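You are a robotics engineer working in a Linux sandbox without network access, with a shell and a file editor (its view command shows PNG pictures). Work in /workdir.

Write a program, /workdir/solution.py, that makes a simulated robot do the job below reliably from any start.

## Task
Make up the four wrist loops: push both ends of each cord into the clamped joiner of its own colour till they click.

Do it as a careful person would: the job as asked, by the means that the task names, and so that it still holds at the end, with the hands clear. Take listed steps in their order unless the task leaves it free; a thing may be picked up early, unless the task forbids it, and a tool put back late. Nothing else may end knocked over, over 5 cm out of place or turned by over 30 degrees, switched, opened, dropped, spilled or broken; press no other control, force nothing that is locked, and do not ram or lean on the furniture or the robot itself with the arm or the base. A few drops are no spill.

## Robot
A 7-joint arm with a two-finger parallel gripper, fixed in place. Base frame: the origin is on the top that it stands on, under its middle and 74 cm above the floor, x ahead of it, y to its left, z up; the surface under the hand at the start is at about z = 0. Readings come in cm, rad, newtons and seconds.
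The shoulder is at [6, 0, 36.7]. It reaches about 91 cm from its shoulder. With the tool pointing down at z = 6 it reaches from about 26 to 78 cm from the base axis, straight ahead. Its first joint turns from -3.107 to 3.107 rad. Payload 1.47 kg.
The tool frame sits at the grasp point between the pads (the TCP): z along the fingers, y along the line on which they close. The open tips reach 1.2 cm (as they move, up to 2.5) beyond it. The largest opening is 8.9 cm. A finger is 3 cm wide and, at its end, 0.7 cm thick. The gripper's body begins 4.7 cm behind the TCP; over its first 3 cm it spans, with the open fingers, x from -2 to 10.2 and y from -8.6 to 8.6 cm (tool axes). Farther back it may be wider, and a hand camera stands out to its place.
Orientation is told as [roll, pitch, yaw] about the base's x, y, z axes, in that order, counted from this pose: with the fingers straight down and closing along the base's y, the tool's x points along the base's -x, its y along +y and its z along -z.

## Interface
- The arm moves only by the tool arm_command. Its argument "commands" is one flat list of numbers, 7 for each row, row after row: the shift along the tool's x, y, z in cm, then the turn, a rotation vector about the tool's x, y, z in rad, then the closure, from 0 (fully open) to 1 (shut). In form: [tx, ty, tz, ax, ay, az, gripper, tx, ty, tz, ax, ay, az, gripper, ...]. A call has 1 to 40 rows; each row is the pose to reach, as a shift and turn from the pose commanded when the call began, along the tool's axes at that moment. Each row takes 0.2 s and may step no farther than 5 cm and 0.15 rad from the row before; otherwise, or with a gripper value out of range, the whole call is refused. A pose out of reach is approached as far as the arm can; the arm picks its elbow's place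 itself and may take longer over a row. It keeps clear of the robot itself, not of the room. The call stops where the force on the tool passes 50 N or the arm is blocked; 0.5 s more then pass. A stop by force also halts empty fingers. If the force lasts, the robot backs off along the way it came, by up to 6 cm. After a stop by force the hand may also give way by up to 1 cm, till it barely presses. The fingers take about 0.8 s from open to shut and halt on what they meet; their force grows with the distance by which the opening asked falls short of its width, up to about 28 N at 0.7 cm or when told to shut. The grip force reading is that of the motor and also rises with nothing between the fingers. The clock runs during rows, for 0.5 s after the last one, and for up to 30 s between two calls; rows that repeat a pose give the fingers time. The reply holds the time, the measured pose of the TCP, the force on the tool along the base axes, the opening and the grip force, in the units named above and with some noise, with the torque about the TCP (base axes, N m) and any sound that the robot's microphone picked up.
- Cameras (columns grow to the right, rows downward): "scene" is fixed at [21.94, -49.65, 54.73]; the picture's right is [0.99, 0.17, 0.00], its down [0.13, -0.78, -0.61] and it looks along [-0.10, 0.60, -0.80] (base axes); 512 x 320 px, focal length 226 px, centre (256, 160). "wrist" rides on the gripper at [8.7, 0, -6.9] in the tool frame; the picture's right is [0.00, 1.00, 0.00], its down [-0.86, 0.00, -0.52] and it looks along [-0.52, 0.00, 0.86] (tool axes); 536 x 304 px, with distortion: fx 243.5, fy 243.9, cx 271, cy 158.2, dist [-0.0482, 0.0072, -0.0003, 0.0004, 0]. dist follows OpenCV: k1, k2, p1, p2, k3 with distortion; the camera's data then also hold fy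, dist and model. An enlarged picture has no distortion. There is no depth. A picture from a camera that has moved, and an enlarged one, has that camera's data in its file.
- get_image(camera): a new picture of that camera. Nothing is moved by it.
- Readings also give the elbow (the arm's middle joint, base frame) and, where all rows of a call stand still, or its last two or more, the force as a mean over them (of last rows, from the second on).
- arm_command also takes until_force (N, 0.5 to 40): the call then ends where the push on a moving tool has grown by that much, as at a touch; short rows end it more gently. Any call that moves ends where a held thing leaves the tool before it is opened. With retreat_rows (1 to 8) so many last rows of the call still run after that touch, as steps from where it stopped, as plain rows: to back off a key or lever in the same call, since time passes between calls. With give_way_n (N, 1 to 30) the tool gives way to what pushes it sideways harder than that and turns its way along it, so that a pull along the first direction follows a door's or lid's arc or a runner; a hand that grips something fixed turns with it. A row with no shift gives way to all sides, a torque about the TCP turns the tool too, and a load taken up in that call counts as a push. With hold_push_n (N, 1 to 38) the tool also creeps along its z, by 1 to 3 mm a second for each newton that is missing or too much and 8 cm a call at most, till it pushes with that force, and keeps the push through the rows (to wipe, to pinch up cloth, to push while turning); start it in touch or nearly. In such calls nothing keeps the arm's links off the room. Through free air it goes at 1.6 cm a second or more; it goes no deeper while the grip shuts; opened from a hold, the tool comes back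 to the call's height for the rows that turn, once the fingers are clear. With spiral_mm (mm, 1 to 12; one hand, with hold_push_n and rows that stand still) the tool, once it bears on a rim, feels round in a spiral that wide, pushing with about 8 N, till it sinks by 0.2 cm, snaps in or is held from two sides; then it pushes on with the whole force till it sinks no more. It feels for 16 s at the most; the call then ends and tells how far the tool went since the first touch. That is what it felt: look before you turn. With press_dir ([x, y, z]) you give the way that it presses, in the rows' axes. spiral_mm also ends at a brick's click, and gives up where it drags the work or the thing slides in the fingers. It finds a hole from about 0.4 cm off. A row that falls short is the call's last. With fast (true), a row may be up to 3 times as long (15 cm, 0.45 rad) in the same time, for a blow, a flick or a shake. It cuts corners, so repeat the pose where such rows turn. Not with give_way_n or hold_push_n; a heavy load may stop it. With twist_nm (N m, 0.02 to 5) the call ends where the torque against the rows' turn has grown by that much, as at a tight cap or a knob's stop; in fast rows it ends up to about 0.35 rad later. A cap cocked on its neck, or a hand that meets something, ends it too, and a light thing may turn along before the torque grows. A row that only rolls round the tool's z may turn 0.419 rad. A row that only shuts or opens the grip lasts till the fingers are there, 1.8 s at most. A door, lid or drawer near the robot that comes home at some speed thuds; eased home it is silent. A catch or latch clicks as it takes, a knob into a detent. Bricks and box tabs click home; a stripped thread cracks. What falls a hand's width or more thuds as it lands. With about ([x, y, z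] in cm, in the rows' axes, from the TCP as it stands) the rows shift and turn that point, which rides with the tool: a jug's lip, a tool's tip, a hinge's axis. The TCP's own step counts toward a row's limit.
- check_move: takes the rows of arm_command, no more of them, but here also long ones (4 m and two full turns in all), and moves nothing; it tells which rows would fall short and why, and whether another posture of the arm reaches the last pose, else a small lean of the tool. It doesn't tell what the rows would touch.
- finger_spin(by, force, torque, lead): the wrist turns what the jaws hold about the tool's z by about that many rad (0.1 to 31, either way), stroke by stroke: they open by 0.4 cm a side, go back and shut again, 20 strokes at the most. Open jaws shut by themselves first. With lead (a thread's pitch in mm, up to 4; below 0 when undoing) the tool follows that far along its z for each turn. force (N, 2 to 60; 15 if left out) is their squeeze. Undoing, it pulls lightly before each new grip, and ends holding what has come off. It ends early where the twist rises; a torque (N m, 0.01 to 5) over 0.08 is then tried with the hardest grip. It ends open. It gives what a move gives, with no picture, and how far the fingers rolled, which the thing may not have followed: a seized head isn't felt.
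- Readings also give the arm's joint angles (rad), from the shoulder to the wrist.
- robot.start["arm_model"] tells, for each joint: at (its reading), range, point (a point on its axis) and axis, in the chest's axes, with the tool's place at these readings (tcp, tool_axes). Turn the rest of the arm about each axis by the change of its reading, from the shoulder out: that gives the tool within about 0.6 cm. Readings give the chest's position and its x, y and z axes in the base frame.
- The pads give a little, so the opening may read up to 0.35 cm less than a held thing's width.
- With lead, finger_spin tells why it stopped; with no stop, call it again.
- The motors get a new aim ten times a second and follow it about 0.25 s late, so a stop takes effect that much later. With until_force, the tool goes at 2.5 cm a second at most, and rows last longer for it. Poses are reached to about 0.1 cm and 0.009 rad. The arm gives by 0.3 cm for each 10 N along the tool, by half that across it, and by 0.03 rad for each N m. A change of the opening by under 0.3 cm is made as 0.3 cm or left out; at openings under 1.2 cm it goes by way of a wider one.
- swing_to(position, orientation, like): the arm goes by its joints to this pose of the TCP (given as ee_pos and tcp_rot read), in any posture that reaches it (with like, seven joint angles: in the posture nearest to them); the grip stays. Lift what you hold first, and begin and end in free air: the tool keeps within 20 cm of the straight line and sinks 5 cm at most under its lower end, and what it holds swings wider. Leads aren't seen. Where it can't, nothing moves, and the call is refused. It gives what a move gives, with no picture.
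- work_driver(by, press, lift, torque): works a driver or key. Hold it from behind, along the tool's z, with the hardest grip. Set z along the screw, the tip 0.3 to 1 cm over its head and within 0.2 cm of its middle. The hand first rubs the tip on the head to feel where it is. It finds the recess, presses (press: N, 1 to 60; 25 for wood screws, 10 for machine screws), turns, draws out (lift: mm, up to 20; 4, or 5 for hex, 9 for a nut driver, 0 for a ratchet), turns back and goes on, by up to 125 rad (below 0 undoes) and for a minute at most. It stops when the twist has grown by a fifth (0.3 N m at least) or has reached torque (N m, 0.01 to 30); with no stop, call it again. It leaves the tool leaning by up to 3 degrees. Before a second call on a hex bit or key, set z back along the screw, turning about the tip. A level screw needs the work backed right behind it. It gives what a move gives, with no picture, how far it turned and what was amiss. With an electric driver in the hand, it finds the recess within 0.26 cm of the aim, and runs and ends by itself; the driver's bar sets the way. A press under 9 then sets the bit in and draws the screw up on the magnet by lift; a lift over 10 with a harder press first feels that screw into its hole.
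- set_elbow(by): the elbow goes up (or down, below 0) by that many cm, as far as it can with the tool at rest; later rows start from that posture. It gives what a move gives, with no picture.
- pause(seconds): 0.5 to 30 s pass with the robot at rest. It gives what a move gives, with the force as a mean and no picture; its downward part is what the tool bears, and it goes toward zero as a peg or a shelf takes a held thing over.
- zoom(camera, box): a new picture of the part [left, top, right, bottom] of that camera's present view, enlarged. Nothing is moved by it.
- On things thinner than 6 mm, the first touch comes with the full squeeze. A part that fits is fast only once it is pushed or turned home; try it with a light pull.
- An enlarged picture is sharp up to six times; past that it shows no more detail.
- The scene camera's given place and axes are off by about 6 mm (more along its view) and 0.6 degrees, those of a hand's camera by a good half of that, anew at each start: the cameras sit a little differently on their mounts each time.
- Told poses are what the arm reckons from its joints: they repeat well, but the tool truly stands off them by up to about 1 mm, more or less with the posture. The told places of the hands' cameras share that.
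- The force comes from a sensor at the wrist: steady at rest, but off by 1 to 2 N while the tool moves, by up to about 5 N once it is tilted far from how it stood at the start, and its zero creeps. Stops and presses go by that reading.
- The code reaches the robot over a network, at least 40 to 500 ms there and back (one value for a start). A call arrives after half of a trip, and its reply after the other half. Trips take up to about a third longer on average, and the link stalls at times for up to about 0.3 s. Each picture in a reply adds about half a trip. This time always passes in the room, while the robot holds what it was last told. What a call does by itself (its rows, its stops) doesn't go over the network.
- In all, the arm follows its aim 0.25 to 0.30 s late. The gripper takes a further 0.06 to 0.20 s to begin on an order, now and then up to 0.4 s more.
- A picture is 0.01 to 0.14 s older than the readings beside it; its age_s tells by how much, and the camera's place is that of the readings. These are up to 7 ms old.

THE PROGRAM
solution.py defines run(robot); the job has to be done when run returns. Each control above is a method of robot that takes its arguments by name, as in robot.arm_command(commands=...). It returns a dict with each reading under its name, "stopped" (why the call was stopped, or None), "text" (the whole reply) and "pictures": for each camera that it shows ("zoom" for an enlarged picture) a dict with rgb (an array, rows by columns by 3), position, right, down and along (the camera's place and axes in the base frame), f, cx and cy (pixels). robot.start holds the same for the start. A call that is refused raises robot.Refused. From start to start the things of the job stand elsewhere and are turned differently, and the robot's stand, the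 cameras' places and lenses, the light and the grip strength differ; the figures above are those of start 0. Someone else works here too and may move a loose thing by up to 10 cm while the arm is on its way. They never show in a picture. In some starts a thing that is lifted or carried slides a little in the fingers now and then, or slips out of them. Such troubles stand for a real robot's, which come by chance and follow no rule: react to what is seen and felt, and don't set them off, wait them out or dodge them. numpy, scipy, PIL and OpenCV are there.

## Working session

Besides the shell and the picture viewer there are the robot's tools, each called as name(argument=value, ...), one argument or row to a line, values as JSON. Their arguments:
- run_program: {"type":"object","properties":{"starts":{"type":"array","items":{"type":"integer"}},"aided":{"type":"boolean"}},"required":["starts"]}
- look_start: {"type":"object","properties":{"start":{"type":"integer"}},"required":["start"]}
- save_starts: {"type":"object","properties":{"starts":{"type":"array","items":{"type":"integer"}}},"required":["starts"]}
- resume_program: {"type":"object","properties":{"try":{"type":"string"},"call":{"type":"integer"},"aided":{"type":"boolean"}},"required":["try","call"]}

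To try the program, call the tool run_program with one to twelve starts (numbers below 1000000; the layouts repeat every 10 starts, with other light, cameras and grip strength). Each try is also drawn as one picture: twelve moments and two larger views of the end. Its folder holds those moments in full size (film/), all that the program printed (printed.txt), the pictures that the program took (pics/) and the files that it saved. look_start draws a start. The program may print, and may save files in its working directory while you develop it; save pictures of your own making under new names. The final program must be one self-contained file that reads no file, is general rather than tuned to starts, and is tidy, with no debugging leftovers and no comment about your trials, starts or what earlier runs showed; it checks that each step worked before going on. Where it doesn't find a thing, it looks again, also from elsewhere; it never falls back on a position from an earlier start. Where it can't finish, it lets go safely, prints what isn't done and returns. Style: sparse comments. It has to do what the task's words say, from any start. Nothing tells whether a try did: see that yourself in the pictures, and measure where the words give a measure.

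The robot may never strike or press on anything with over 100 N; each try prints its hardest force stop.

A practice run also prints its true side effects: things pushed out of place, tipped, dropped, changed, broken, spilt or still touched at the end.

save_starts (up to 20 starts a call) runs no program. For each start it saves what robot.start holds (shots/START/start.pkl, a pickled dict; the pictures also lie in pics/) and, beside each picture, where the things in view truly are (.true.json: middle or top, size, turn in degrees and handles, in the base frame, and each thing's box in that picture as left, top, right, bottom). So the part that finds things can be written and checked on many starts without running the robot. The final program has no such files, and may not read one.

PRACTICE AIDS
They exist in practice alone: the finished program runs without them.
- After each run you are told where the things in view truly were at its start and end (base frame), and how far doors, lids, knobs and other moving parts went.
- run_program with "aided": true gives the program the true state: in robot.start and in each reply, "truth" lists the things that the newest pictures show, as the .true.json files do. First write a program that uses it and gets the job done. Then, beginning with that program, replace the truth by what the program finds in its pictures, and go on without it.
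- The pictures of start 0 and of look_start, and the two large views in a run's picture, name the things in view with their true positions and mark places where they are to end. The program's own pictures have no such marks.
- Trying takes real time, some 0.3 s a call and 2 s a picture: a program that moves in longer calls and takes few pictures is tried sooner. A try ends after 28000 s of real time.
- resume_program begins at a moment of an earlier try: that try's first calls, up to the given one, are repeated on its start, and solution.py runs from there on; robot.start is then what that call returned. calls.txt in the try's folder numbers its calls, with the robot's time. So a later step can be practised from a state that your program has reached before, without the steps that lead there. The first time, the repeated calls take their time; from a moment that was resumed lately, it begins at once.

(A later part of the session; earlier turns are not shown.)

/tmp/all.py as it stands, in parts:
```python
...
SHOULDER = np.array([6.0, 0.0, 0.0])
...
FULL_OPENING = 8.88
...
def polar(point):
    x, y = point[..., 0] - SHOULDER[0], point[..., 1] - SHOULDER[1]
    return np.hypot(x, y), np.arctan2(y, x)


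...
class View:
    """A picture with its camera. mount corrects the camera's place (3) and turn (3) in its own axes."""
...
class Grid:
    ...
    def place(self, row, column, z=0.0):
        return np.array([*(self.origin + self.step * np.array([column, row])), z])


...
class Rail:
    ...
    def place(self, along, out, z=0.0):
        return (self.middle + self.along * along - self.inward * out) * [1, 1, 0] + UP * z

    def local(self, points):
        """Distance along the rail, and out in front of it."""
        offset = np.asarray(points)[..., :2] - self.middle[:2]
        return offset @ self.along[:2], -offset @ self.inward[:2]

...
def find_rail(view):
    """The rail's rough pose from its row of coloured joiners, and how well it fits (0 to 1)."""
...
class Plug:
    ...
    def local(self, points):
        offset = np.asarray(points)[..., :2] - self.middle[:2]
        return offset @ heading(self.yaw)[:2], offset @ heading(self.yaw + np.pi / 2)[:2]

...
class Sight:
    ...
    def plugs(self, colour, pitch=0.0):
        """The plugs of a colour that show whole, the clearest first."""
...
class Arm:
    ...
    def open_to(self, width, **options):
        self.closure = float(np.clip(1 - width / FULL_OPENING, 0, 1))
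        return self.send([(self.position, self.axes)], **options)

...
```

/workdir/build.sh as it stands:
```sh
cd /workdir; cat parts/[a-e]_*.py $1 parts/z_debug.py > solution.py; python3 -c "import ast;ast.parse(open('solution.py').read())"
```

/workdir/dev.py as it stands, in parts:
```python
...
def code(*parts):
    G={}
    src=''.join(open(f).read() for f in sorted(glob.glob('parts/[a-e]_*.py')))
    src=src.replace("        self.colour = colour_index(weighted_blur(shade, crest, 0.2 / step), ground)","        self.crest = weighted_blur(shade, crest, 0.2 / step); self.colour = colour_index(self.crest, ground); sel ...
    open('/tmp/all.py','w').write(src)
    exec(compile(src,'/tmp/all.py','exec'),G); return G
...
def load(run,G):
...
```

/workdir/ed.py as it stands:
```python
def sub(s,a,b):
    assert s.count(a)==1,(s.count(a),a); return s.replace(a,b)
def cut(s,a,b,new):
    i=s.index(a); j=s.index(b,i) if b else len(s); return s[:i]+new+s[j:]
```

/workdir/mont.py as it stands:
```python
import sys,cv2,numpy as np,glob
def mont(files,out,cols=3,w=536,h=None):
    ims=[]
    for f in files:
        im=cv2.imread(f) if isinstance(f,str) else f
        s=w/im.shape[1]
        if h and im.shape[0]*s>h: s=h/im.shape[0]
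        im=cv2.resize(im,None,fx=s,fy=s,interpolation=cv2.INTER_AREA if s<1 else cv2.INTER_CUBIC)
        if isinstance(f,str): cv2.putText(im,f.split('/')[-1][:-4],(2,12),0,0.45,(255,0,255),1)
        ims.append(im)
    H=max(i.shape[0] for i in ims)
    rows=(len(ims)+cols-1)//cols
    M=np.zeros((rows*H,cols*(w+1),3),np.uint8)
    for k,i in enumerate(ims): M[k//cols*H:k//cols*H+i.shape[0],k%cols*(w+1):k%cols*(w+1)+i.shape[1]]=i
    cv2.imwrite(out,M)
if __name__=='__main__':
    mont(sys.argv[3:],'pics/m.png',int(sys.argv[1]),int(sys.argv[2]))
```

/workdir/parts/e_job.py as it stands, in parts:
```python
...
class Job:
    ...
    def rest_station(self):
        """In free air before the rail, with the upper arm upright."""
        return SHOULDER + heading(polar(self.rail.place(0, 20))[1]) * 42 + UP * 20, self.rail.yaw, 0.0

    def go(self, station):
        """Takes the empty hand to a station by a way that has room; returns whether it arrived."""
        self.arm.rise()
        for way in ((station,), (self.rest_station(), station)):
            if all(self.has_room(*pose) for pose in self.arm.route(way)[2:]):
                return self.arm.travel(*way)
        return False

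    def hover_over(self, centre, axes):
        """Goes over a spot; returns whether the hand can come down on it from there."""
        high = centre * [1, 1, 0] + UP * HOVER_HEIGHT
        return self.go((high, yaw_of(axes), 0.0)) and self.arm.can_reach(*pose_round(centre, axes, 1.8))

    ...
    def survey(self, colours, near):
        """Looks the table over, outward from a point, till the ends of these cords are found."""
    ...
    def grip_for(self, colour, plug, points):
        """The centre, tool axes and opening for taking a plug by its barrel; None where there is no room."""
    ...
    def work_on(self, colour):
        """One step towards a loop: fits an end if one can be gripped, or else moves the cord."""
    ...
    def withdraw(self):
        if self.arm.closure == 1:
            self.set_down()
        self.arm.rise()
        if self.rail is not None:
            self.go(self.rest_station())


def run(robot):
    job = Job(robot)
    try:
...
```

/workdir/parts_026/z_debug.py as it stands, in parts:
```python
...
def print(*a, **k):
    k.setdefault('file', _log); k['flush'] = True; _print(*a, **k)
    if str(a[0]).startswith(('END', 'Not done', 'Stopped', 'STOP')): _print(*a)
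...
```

View /workdir/pics/m.png

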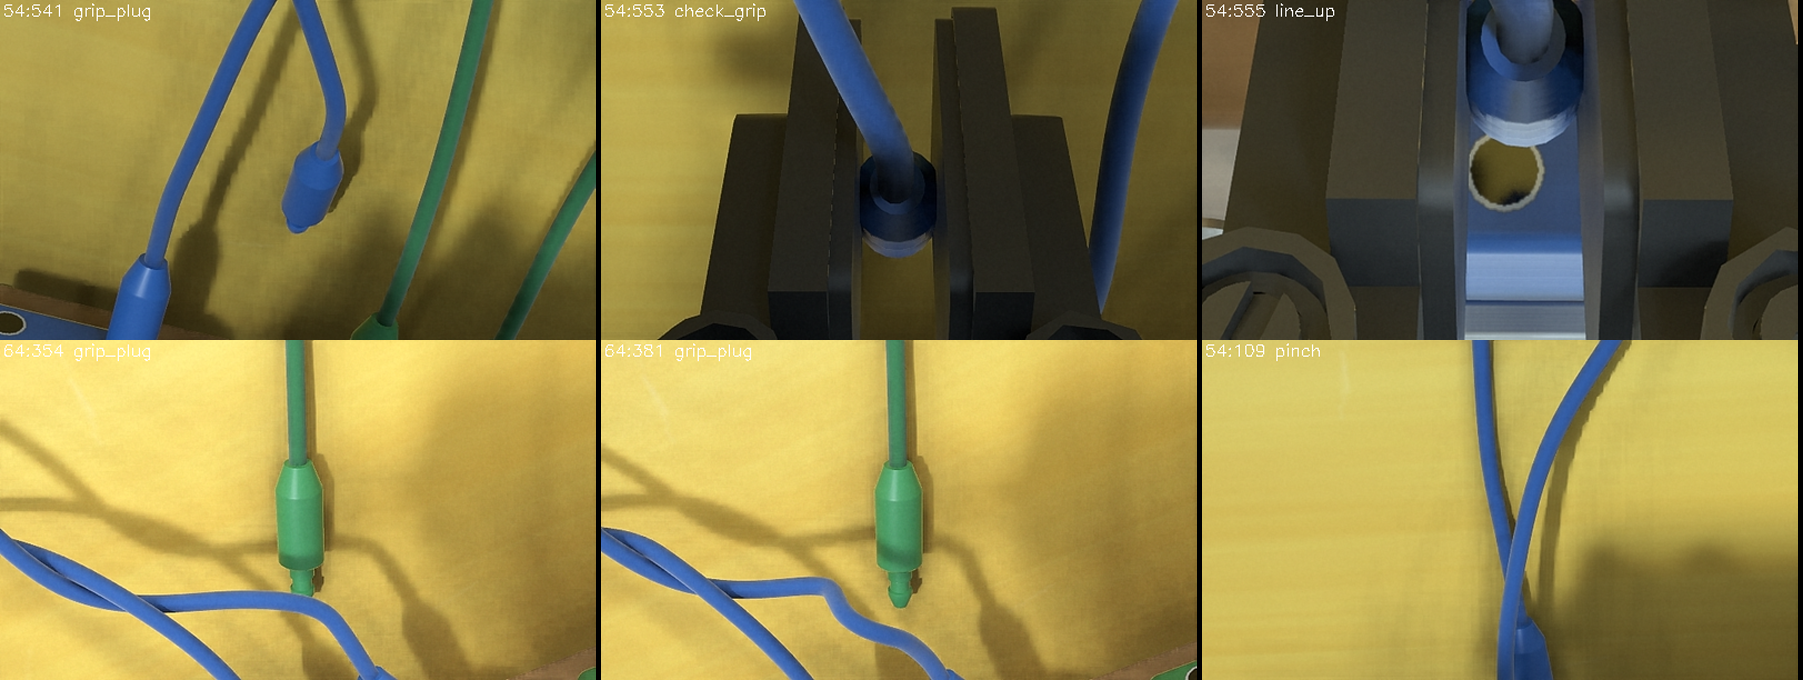

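```bash
cd /workdir && ls runs/029_start68/film; python3 - <<'EOF'
import cv2
from mont import mont
ims=[]
for s in (68,64):
    im=cv2.imread(f'runs/029_start{s}/film.png'); print(im.shape); ims.append(im[int(im.shape[0]*.58):])
mont(ims,'pics/m.png',1,1500)
EOF
```

```text
00_0s.png
01_25s.png
02_62s.png
03_91s.png
04_119s.png
05_149s.png
06_214s.png
07_267s.png
08_335s.png
09_414s.png
10_575s.png
11_650s.png
(1000, 1280, 3)
(1000, 1280, 3)
```

View /workdir/pics/m.png

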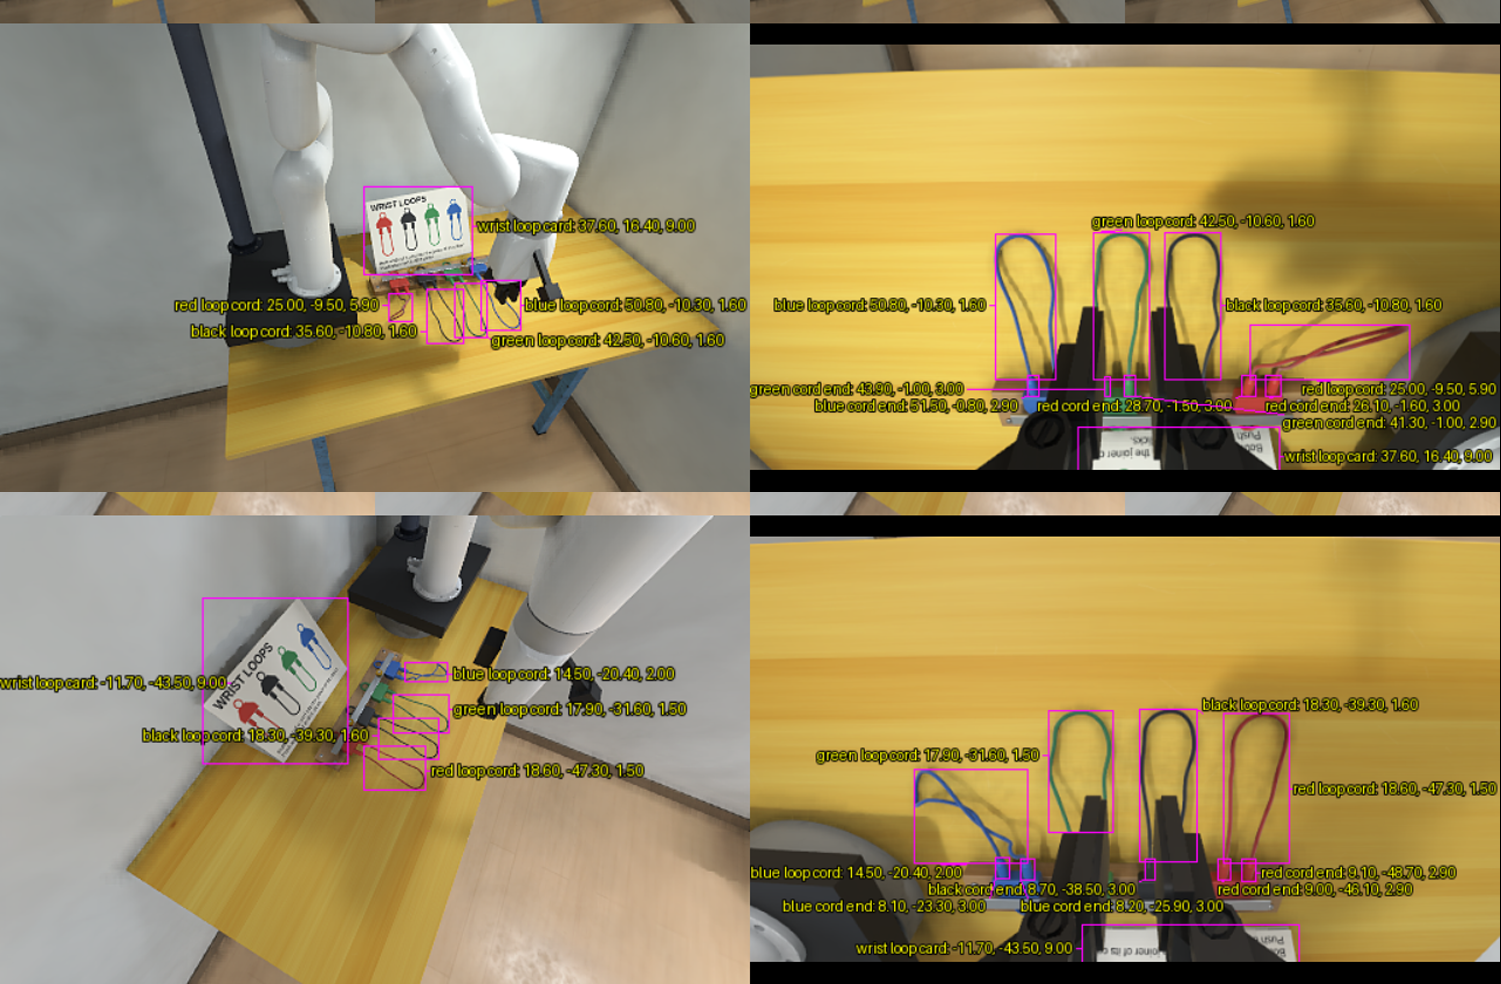

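```bash
cd /workdir && python3 - <<'EOF'
from ed import *
s=open('parts/e_job.py').read()
s=sub(s,'''            self.go(self.rest_station())


def run''','''            self.go(self.rest_station())
        self.arm.open_to(FULL_OPENING)


def run''')
open('parts/e_job.py','w').write(s)
EOF
cat > parts/x_far.py <<'EOF'


def _reach(self, colour):
    for plug in sorted(self.plugs[colour], key=lambda end: -polar(end.middle)[0]):
        grip = self.grip_for(colour, plug, self.points)
        print('FAR', polar(plug.middle)[0], grip and grip[1][2])
        if grip and self.hover_over(*grip[:2]):
            return plug
Job.reach_plug = _reach
def _loops(self):
    self.arm.open_to(1.6)
    self.survey(['green'], self.rail.place(40, 10))
    for _ in range(4):
        if not self.seated['green']:
            self.work_on('green')
Job.make_loops = _loops
EOF
sh build.sh parts/x_far.py; cat lay.py | head -20
```

```text
from dev import *
import json
G=code(); globals().update(G)
def things(k):
    T={}
    for s in range(k,30,10):
        for f in glob.glob(f'shots/{s}/pics/*.true.json'):
            for t in json.load(open(f))['things']:
                T[(t['name'],*np.round(t['centre'][:2]))]=t
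    return list(T.values())
if __name__=='__main__':
    ims=[]
    for k in range(10):
        sc=5; im=np.full((75*sc,110*sc,3),255,np.uint8); P=lambda p:(int((p[0]+15)*sc),int((25-p[1])*sc))
        cv2.rectangle(im,P(STAND[0]),P(STAND[1]),(120,120,120),-1)
        for r in (18,24,72): cv2.circle(im,P([6,0]),r*sc,(200,200,200),1)
        for t in things(k):
            c=t['name'].split()[0]; col=BGR[COLOURS.index(c)] if c in COLOURS else (0,140,200)
            if 'loop cord' in t['name']: cv2.polylines(im,[np.int32([P(p) for p in t['corners']])],False,col,1)
            elif 'cord end' in t['name']: cv2.circle(im,P(t['centre']),3,col,-1)
```

run_program(
  starts=[50,59,55,57],
  aided=true,
)

```text
start 50: the program ran to its end; ended at 147 s after 102 calls; force stops 0; side effects: none; picture: runs/030_start50/film.png
truly, at the start (base frame, cm): red loop cord middle [54.7, -23.6, 0.3]; red cord end middle [49.7, -15.0, 0.5], turned 17.0 degrees; red cord end middle [54.0, -13.7, 0.5], turned 17.0 degrees; black loop cord middle [9.7, -29.6, 0.2]; black cord end middle [9.4, -19.7, 0.5], turned -11.0 degrees; black cord end middle [13.7, -20.5, 0.5], turned -11.0 degrees; green loop cord middle [78.5, -14.6, 0.3]; green cord end middle [76.2, -4.9, 0.5], turned 1.0 degrees; green cord end middle [80.6, -4.9, 0.5], turned 1.0 degrees; blue loop cord middle [19.1, -14.6, 0.3]; wrist loop card middle [34.2, 16.2, 9.0], turned 3.0 degrees
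truly, at the end (base frame, cm): red loop cord middle [54.7, -23.6, 0.3]; red cord end middle [49.7, -15.0, 0.5], turned 17.0 degrees; red cord end middle [54.0, -13.7, 0.5], turned 17.0 degrees; black loop cord middle [9.7, -29.6, 0.2]; black cord end middle [9.4, -19.7, 0.5], turned -11.0 degrees; black cord end middle [13.7, -20.5, 0.5], turned -11.0 degrees; green loop cord middle [49.2, -15.6, 1.1]; green cord end middle [45.1, -3.0, 3.0], turned 3.0 degrees; green cord end middle [62.2, -14.8, 0.6], turned -68.0 degrees; blue loop cord middle [19.1, -14.6, 0.3]; blue cord end middle [16.9, -5.0, 0.5], turned 0.0 degrees; blue cord end middle [21.3, -5.0, 0.5], turned 0.0 degrees; wrist loop card middle [34.2, 16.2, 9.0], turned 3.0 degrees
Not done: the red loop has 0 of its 2 ends in.
Not done: the black loop has 0 of its 2 ends in.
Not done: the green loop has 1 of its 2 ends in.
Not done: the blue loop has 0 of its 2 ends in.
END t 146.9 calls 102 pics 18 real 197 failures {'red': 0, 'black': 0, 'green': 1, 'blue': 0}

start 59: the program ran to its end; ended at 137 s after 77 calls; force stops 0; side effects: none; picture: runs/030_start59/film.png
truly, at the start (base frame, cm): red loop cord middle [61.1, -7.3, 0.3]; red cord end middle [53.5, -0.9, 0.5], turned 37.0 degrees; red cord end middle [57.0, 1.7, 0.5], turned 37.0 degrees; black loop cord middle [21.0, -21.8, 0.3]; black cord end middle [16.1, -13.2, 0.5], turned 17.0 degrees; black cord end middle [20.3, -11.9, 0.5], turned 17.0 degrees; green loop cord middle [78.8, -14.7, 0.2]; green cord end middle [74.9, -5.5, 0.5], turned 10.0 degrees; green cord end middle [79.2, -4.7, 0.5], turned 10.0 degrees; blue loop cord middle [35.0, -25.0, 0.2]; blue cord end middle [35.8, -15.1, 0.5],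 turned -18.0 degrees; blue cord end middle [40.0, -16.4, 0.5], turned -18.0 degrees; wrist loop card middle [29.3, 22.0, 9.0], turned 16.0 degrees
truly, at the end (base frame, cm): red loop cord middle [61.1, -7.3, 0.3]; red cord end middle [53.5, -0.9, 0.5], turned 37.0 degrees; red cord end middle [57.0, 1.7, 0.5], turned 37.0 degrees; black loop cord middle [21.0, -21.8, 0.3]; black cord end middle [16.1, -13.2, 0.5], turned 17.0 degrees; black cord end middle [20.3, -11.9, 0.5], turned 17.0 degrees; green loop cord middle [51.6, -4.0, 1.1]; green cord end middle [61.7, -1.6, 0.6], turned -75.0 degrees; green cord end middle [48.7, 6.0, 3.0], turned 13.0 degrees; blue loop cord middle [35.0, -25.0, 0.2]; blue cord end middle [35.8, -15.1, 0.5], turned -18.0 degrees; blue cord end middle [40.0, -16.4, 0.5], turned -18.0 degrees; wrist loop card middle [29.3, 22.0, 9.0], turned 16.0 degrees
Not done: the red loop has 0 of its 2 ends in.
Not done: the black loop has 0 of its 2 ends in.
Not done: the green loop has 1 of its 2 ends in.
Not done: the blue loop has 0 of its 2 ends in.
END t 136.5 calls 77 pics 12 real 186 failures {'red': 0, 'black': 0, 'green': 1, 'blue': 0}

start 55: the program ran to its end; ended at 101 s after 79 calls; force stops 0; side effects: none; picture: runs/030_start55/film.png
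truly, at the start (base frame, cm): red loop cord middle [75.2, -8.9, 0.3]; black loop cord middle [19.4, -18.0, 0.3]; black cord end middle [17.8, -8.2, 0.5], turned -3.0 degrees; black cord end middle [22.2, -8.4, 0.5], turned -3.0 degrees; green loop cord middle [71.5, -24.6, 0.3]; green cord end middle [73.9, -14.9, 0.5], turned -27.0 degrees; green cord end middle [77.9, -16.9, 0.5], turned -27.0 degrees; blue loop cord middle [31.9, -33.3, 0.2]; blue cord end middle [26.0, -25.3, 0.5], turned 23.0 degrees; blue cord end middle [30.1, -23.5, 0.5], turned 23.0 degrees
truly, at the end (base frame, cm): red loop cord middle [75.2, -8.9, 0.3]; red cord end middle [67.7, -2.5, 0.5], turned 36.0 degrees; red cord end middle [71.2, 0.1, 0.5], turned 36.0 degrees; black loop cord middle [19.4, -18.0, 0.3]; black cord end middle [17.8, -8.2, 0.5], turned -3.0 degrees; black cord end middle [22.2, -8.4, 0.5], turned -3.0 degrees; green loop cord middle [46.6, -16.3, 0.9]; green cord end middle [54.2, -10.8, 0.5], turned -61.0 degrees; green cord end middle [47.7, -6.8, 2.9], turned -1.0 degrees; blue loop cord middle [31.9, -33.3, 0.2]; blue cord end middle [26.0, -25.3, 0.5], turned 23.0 degrees; blue cord end middle [30.1, -23.5, 0.5], turned 23.0 degrees; wrist loop card middle [49.0, 11.6, 9.0], turned 4.0 degrees
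Not done: the red loop has 0 of its 2 ends in.
Not done: the black loop has 0 of its 2 ends in.
Not done: the green loop has 1 of its 2 ends in.
Not done: the blue loop has 0 of its 2 ends in.
END t 101.4 calls 79 pics 13 real 137 failures {'red': 0, 'black': 0, 'green': 1, 'blue': 0}

start 57: the program ran to its end; ended at 150 s after 84 calls; force stops 0; side effects: none; picture: runs/030_start57/film.png
truly, at the start (base frame, cm): red loop cord middle [65.3, -29.3, 0.2]; red cord end middle [58.7, -21.9, 0.5], turned 28.0 degrees; red cord end middle [62.6, -19.8, 0.5], turned 28.0 degrees; black loop cord middle [17.9, -16.7, 0.3]; black cord end middle [14.3, -7.5, 0.5], turned 9.0 degrees; black cord end middle [18.6, -6.8, 0.5], turned 9.0 degrees; green loop cord middle [78.4, -12.3, 0.3]; blue loop cord middle [21.2, -8.6, 0.4]; blue cord end middle [19.3, 1.4, 0.5], turned 33.0 degrees
truly, at the end (base frame, cm): red loop cord middle [65.1, -29.3, 0.2]; red cord end middle [58.7, -21.9, 0.5], turned 28.0 degrees; red cord end middle [61.8, -20.0, 0.5], turned 30.0 degrees; black loop cord middle [17.9, -16.7, 0.3]; black cord end middle [14.3, -7.5, 0.5], turned 9.0 degrees; black cord end middle [18.6, -6.8, 0.5], turned 9.0 degrees; green loop cord middle [47.6, -12.1, 0.9]; green cord end middle [54.0, -5.3, 0.5], turned -51.0 degrees; green cord end middle [48.0, -2.5, 3.0], turned 4.0 degrees; blue loop cord middle [21.2, -8.6, 0.4]; blue cord end middle [15.6, -1.0, 0.5], turned 33.0 degrees; wrist loop card middle [42.2, 16.2, 9.0], turned 1.0 degrees
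Not done: the red loop has 0 of its 2 ends in.
Not done: the black loop has 0 of its 2 ends in.
Not done: the green loop has 1 of its 2 ends in.
Not done: the blue loop has 0 of its 2 ends in.
END t 150.1 calls 84 pics 14 real 185 failures {'red': 0, 'black': 0, 'green': 1, 'blue': 0}
```

```bash
cd /workdir && grep -h "FAR\|grip_plug\|check_grip" runs/030_*/log.txt | cut -c1-120; grep -h "check_move" runs/030_*/trace.txt | cut -c1-200; python3 lay.py
```

```text
FAR 70.32533399674729 [ 0.  0. -1.]
[58-68] grip_plug (green Plug(76.15 -4.96 92)) -> [-1.11  0.    2.23] 
[72-73] check_grip ([-1.11  0.    2.23]) -> ([-2.86  0.03  2.23] 0.000) 
FAR 73.77738814726298 [-0.   -0.11 -0.99]
[35-45] grip_plug (green Plug(77.80 -16.98 63)) -> [-1.07 -0.    2.2 ] 
[48-49] check_grip ([-1.07 -0.    2.2 ]) -> ([-2.82  0.01  2.2 ] 0.000) 
FAR 72.19137601302745 [-0.   -0.07 -1.  ]
[39-49] grip_plug (green Plug(78.15 -2.58 104)) -> [-1.09  0.    2.24] 
[53-54] check_grip ([-1.09  0.    2.24]) -> ([-2.84  0.04  2.24] 0.000) 
FAR 73.36706089026667 [-0.   -0.12 -0.99]
[35-45] grip_plug (green Plug(79.21 -4.74 101)) -> [-1.06 -0.    2.2 ] 
[48-49] check_grip ([-1.06 -0.    2.2 ]) -> ([-2.81 -0.    2.2 ] 0.000) 
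58 check_move can_reach<hover_over<_reach every row is in reach 
35 check_move can_reach<hover_over<_reach every row is in reach 
39 check_move can_reach<hover_over<_reach every row is in reach 
35 check_move can_reach<hover_over<_reach every row is in reach 
0 ['black cord end', 'black loop cord', 'blue cord end', 'blue loop cord', 'green cord end', 'green loop cord', 'red cord end', 'red loop cord']
1 ['black cord end', 'black loop cord', 'blue cord end', 'blue loop cord', 'green cord end', 'green loop cord', 'red cord end', 'red loop cord', 'wrist loop card']
2 ['black cord end', 'black loop cord', 'blue cord end', 'blue loop cord', 'green cord end', 'green loop cord', 'red cord end', 'red loop cord']
3 ['black cord end', 'black loop cord', 'blue cord end', 'blue loop cord', 'green cord end', 'green loop cord', 'red cord end', 'red loop cord']
4 ['black cord end', 'black loop cord', 'blue cord end', 'blue loop cord', 'green cord end', 'green loop cord', 'red cord end', 'red loop cord', 'wrist loop card']
5 ['black cord end', 'black loop cord', 'blue cord end', 'blue loop cord', 'green cord end', 'green loop cord', 'red cord end', 'red loop cord', 'wrist loop card']
6 ['black cord end', 'black loop cord', 'blue cord end', 'blue loop cord', 'green cord end', 'green loop cord', 'red cord end', 'red loop cord']
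7 ['black cord end', 'black loop cord', 'blue loop cord', 'green cord end', 'green loop cord', 'red cord end', 'red loop cord', 'wrist loop card']
8 ['black cord end', 'black loop cord', 'blue cord end', 'blue loop cord', 'green cord end', 'green loop cord', 'red cord end', 'red loop cord', 'wrist loop card']
9 ['black cord end', 'black loop cord', 'blue cord end', 'blue loop cord', 'green cord end', 'green loop cord', 'red cord end', 'red loop cord', 'wrist loop card']
```

View /workdir/pics/m.png

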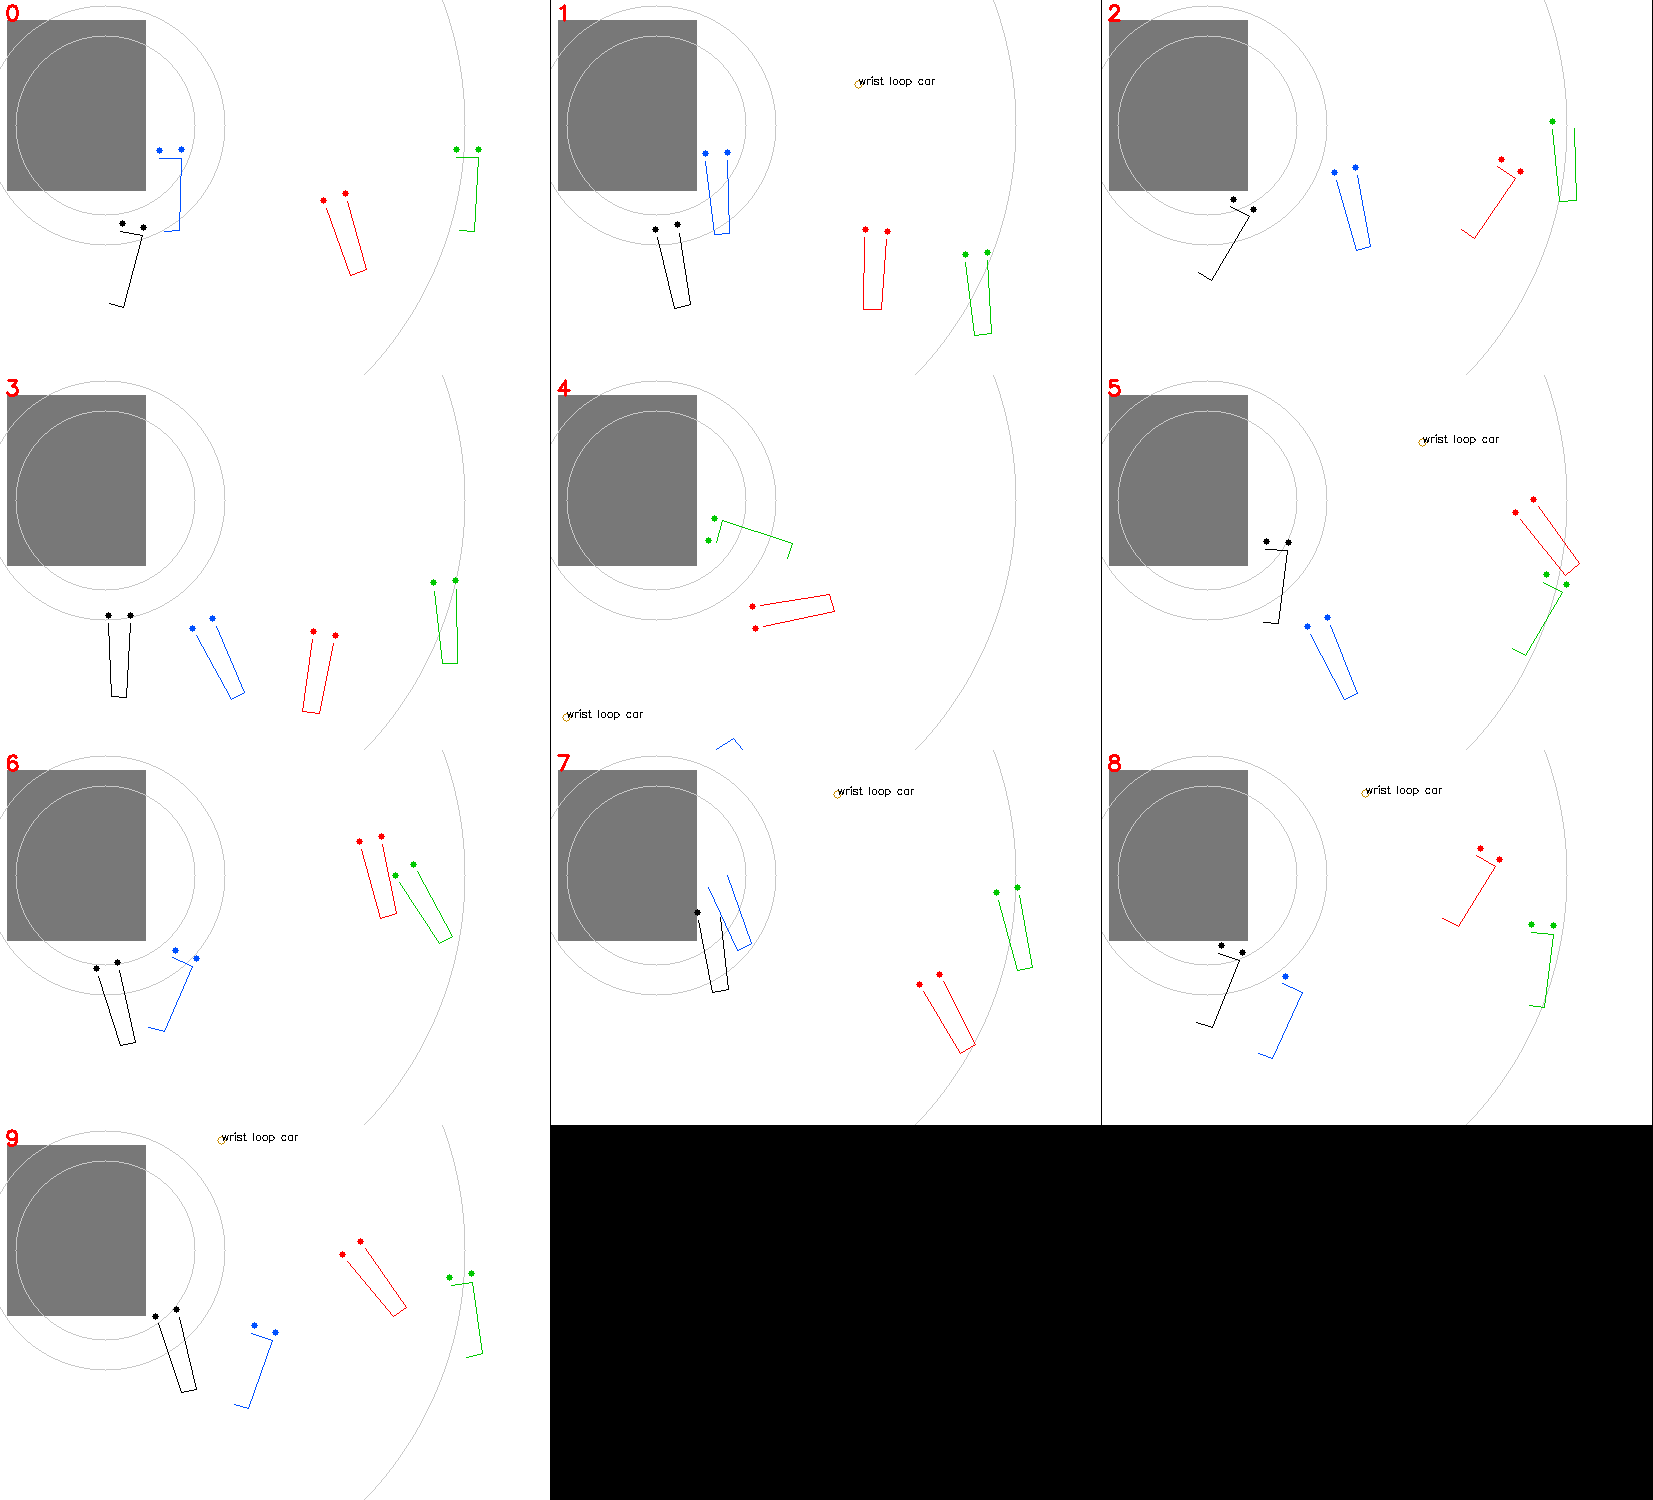

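```bash
cd /workdir && cat th.py | head -30; grep "zoom close_up<look_at" runs/030_start50/trace.txt | cut -c1-50 | tr '\n' ' '; grep -h "^== green" runs/029_*/log.txt | grep "seated \[\]" | cut -c1-110
```

```text
from dev import *
G=code(); globals().update(G)
ims=[]; DD={}
for a in sys.argv[2:]:
    r,n=a.split(':'); n=int(n); r=glob.glob('runs/*'+r)[-1][5:] if not r.startswith('0') else r
    if r not in DD: DD={r:load(r,G)}
    D=DD[r]; n=min((k for k,*_ in D['sights']),key=lambda k:abs(k-n))
    v=D['views'][n]; S=Sight(v,D['rail'],*v.args); C=S.cords(); PL=[(k,p) for k,c in enumerate(COLOURS) for p in S.plugs(c)]
    print(r,n,v.who[1],[(COLOURS[k],*np.round(p.middle[:2],2).tolist(),round(np.degrees(p.yaw)),np.round(p.info,3).tolist()) for k,p in PL])
    im=draw(S,[],PL); cv2.putText(im,r[-2:]+':'+str(n),(2,14),0,.5,(255,255,255),1); ims.append(im)
    S.patch=255-S.thing[...,None]*(255-np.array(BGR)[:,::-1][S.colour]); ims.append(draw(S,[],[]))
c=int(sys.argv[1]); mont(ims,'pics/m.png',c,1800//c,1800//c)
31 zoom close_up<look_at<survey 0.98 times; it has 34 zoom close_up<look_at<survey 0.99 times; it has 37 zoom close_up<look_at<survey 0.96 times; it has 40 zoom close_up<look_at<survey 0.96 times; it has 44 zoom close_up<look_at<survey 0.99 times; it has 47 zoom close_up<look_at<survey 0.98 times; it has 51 zoom close_up<look_at<survey 0.99 times; it has 99 zoom close_up<look_at<find_again 0.98 times; it == green seated [] plugs (Plug(76.02 -5.16 93) Plug(80.38 -5.11 93)) pts 135 t 454.5
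== green seated [] plugs (Plug(67.76 -25.95 98) Plug(72.18 -25.52 98)) pts 112 t 477.6
== green seated [] plugs (Plug(74.95 0.86 94) Plug(79.33 1.14 94)) pts 140 t 367.0
== green seated [] plugs (Plug(71.59 -16.63 96) Plug(76.01 -16.51 95)) pts 149 t 498.5
== green seated [] plugs (Plug(17.55 -3.69 166) Plug(16.48 -7.93 166)) pts 123 t 401.2
== green seated [] plugs (Plug(18.53 -31.80 199) Plug(22.18 -14.74 134)) pts 141 t 445.0
== green seated [] plugs (Plug(73.83 -14.96 63) Plug(77.81 -16.81 64)) pts 161 t 308.3
== green seated [] plugs (Plug(63.99 -0.18 121) Plug(67.54 2.03 122)) pts 181 t 625.7
== green seated [] plugs (Plug(73.98 -3.67 106) Plug(78.29 -2.66 106)) pts 139 t 619.7
== green seated [] plugs (Plug(70.74 -9.92 87) Plug(75.11 -10.10 87)) pts 178 t 561.8
== green seated [] plugs (Plug(74.81 -5.47 101) Plug(79.18 -4.92 101)) pts 97 t 652.2
== green seated [] plugs (Plug(16.49 -8.04 165) Plug(17.63 -3.83 166)) pts 117 t 384.7
== green seated [] plugs (Plug(18.48 -28.96 201) Plug(21.66 -12.27 134)) pts 161 t 429.5
== green seated [] plugs (Plug(70.70 -9.91 86) Plug(75.03 -10.14 87)) pts 125 t 518.5
```

```bash
cd /workdir && python3 th.py 4 030_start50:31 030_start50:34
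```

```text
030_start50 31 look_at [('red', 54.03, -13.85, 107, [16.598, 0.008]), ('green', 80.59, -5.06, 90, [17.945, 0.024])]
030_start50 34 look_at [('red', 54.02, -13.78, 106, [16.445, 0.019]), ('red', 49.81, -15.0, 106, [16.811, 0.021]), ('green', 76.15, -4.96, 92, [17.878, 0.03])]
```

View /workdir/pics/m.png

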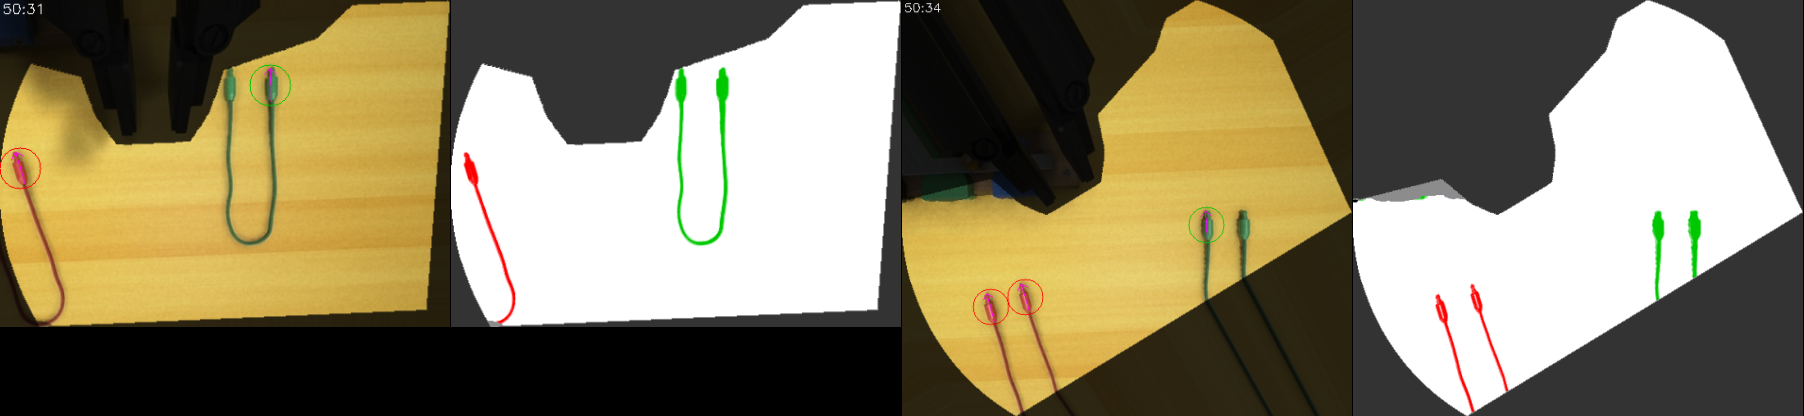

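```bash
cd /workdir && cat > t_tmp.py <<'EOF'
from dev import *
G=code(); globals().update(G)
for s in range(30):
    st=pickle.load(open(f'shots/{s}/start.pkl','rb'))
    F={k:find_rail(View(p)) for k,p in st['pictures'].items()}; r=max(F.values(),key=lambda x:x[1])[0]
    if s<10: print(s,st['ee_pos'],st['tcp_rot'],np.round(polar(np.array(st['ee_pos'])),2),'rail',np.round(polar(r.middle),2),np.round(r.local(SHOULDER),1),st['pictures']['scene']['position'],{k:round(float(v[1]),2) for k,v in F.items()})
    else: print(s,[round(float(v[1]),2) for v in F.values()],end='; ')
print(st['arm_model']['range'])
EOF
python3 t_tmp.py
```

```text
0 [36.86, -24.35, 26.6] [0.0, -0.002, 0.0] [39.31 -0.67] rail [37.32 -0.06] [-37.1  -3.6] [ 21.94 -49.65  54.73] {'scene': 0.0, 'wrist': 0.85}
1 [52.97, 6.62, 25.72] [0.0, 0.0, 0.0] [47.43  0.14] rail [37.1  -0.26] [-36.7  -5.6] [ 22.45 -64.81  70.45] {'scene': 0.9, 'wrist': 0.0}
2 [35.47, -37.47, 27.18] [-0.002, 0.0, 0.002] [47.67 -0.9 ] rail [37.64 -0.1 ] [-36.3 -10.1] [ 22.08 -64.65  54.74] {'scene': 0.0, 'wrist': 0.46}
3 [11.48, -33.74, 32.85] [0.0, 0.0, -0.002] [34.18 -1.41] rail [37.78 -0.32] [-37.4  -5.5] [  5.18 -64.65  54.76] {'scene': 0.93, 'wrist': 0.0}
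4 [21.95, -47.63, 28.69] [0.002, 0.0, -0.002] [50.23 -1.25] rail [37.99 -1.53] [38.  -0.2] [ 39.82 -49.9   54.65] {'scene': 0.78, 'wrist': 0.0}
5 [45.5, 8.51, 27.59] [0.0, 0.0, 0.0] [40.41  0.21] rail [38.57 -0.17] [-38.   -6.6] [ 22.23 -64.6   54.83] {'scene': 0.91, 'wrist': 0.05}
6 [23.92, -45.66, 30.9] [-0.002, 0.0, 0.002] [49.05 -1.2 ] rail [29.48  0.03] [-29.2  -4.4] [ 39.96 -64.55  54.82] {'scene': 0.89, 'wrist': 0.0}
7 [45.79, 6.68, 28.27] [0.0, 0.0, 0.001] [40.35  0.17] rail [36.55 -0.06] [-36.3  -4.6] [ 22.29 -64.62  54.87] {'scene': 0.9, 'wrist': 0.0}
8 [39.56, -19.06, 28.1] [0.0, -0.002, -0.002] [38.59 -0.52] rail [32.47  0.04] [-32.5   0.1] [  5.17 -49.63  54.77] {'scene': 0.88, 'wrist': 0.15}
9 [48.83, 21.51, 26.24] [0.0, 0.0, 0.0] [47.93  0.47] rail [38.67  0.12] [-38.4  -4.9] [ 40.21 -64.59  54.83] {'scene': 0.89, 'wrist': 0.01}
10 [0.8, 0.68]; 11 [0.89, 0.7]; 12 [0.72, 0.68]; 13 [0.94, 0.89]; 14 [0.83, 0.0]; 15 [0.94, 0.7]; 16 [0.0, 0.79]; 17 [0.91, 0.0]; 18 [0.71, 0.26]; 19 [0.78, 0.15]; 20 [0.94, 0.86]; 21 [0.63, 0.1]; 22 [0.37, 0.61]; 23 [0.9, 0.02]; 24 [0.61, 0.7]; 25 [0.82, 0.02]; 26 [0.85, 0.0]; 27 [0.92, 0.0]; 28 [0.86, 0.0]; 29 [0.82, 0.55]; [[-3.05433, 3.05433], [-2.02458, 2.05949], [-3.05433, 3.05433], [-0.05236, 3.15905], [-3.05433, 3.05433], [-1.65806, 3.10669], [-3.05433, 3.05433]]
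```

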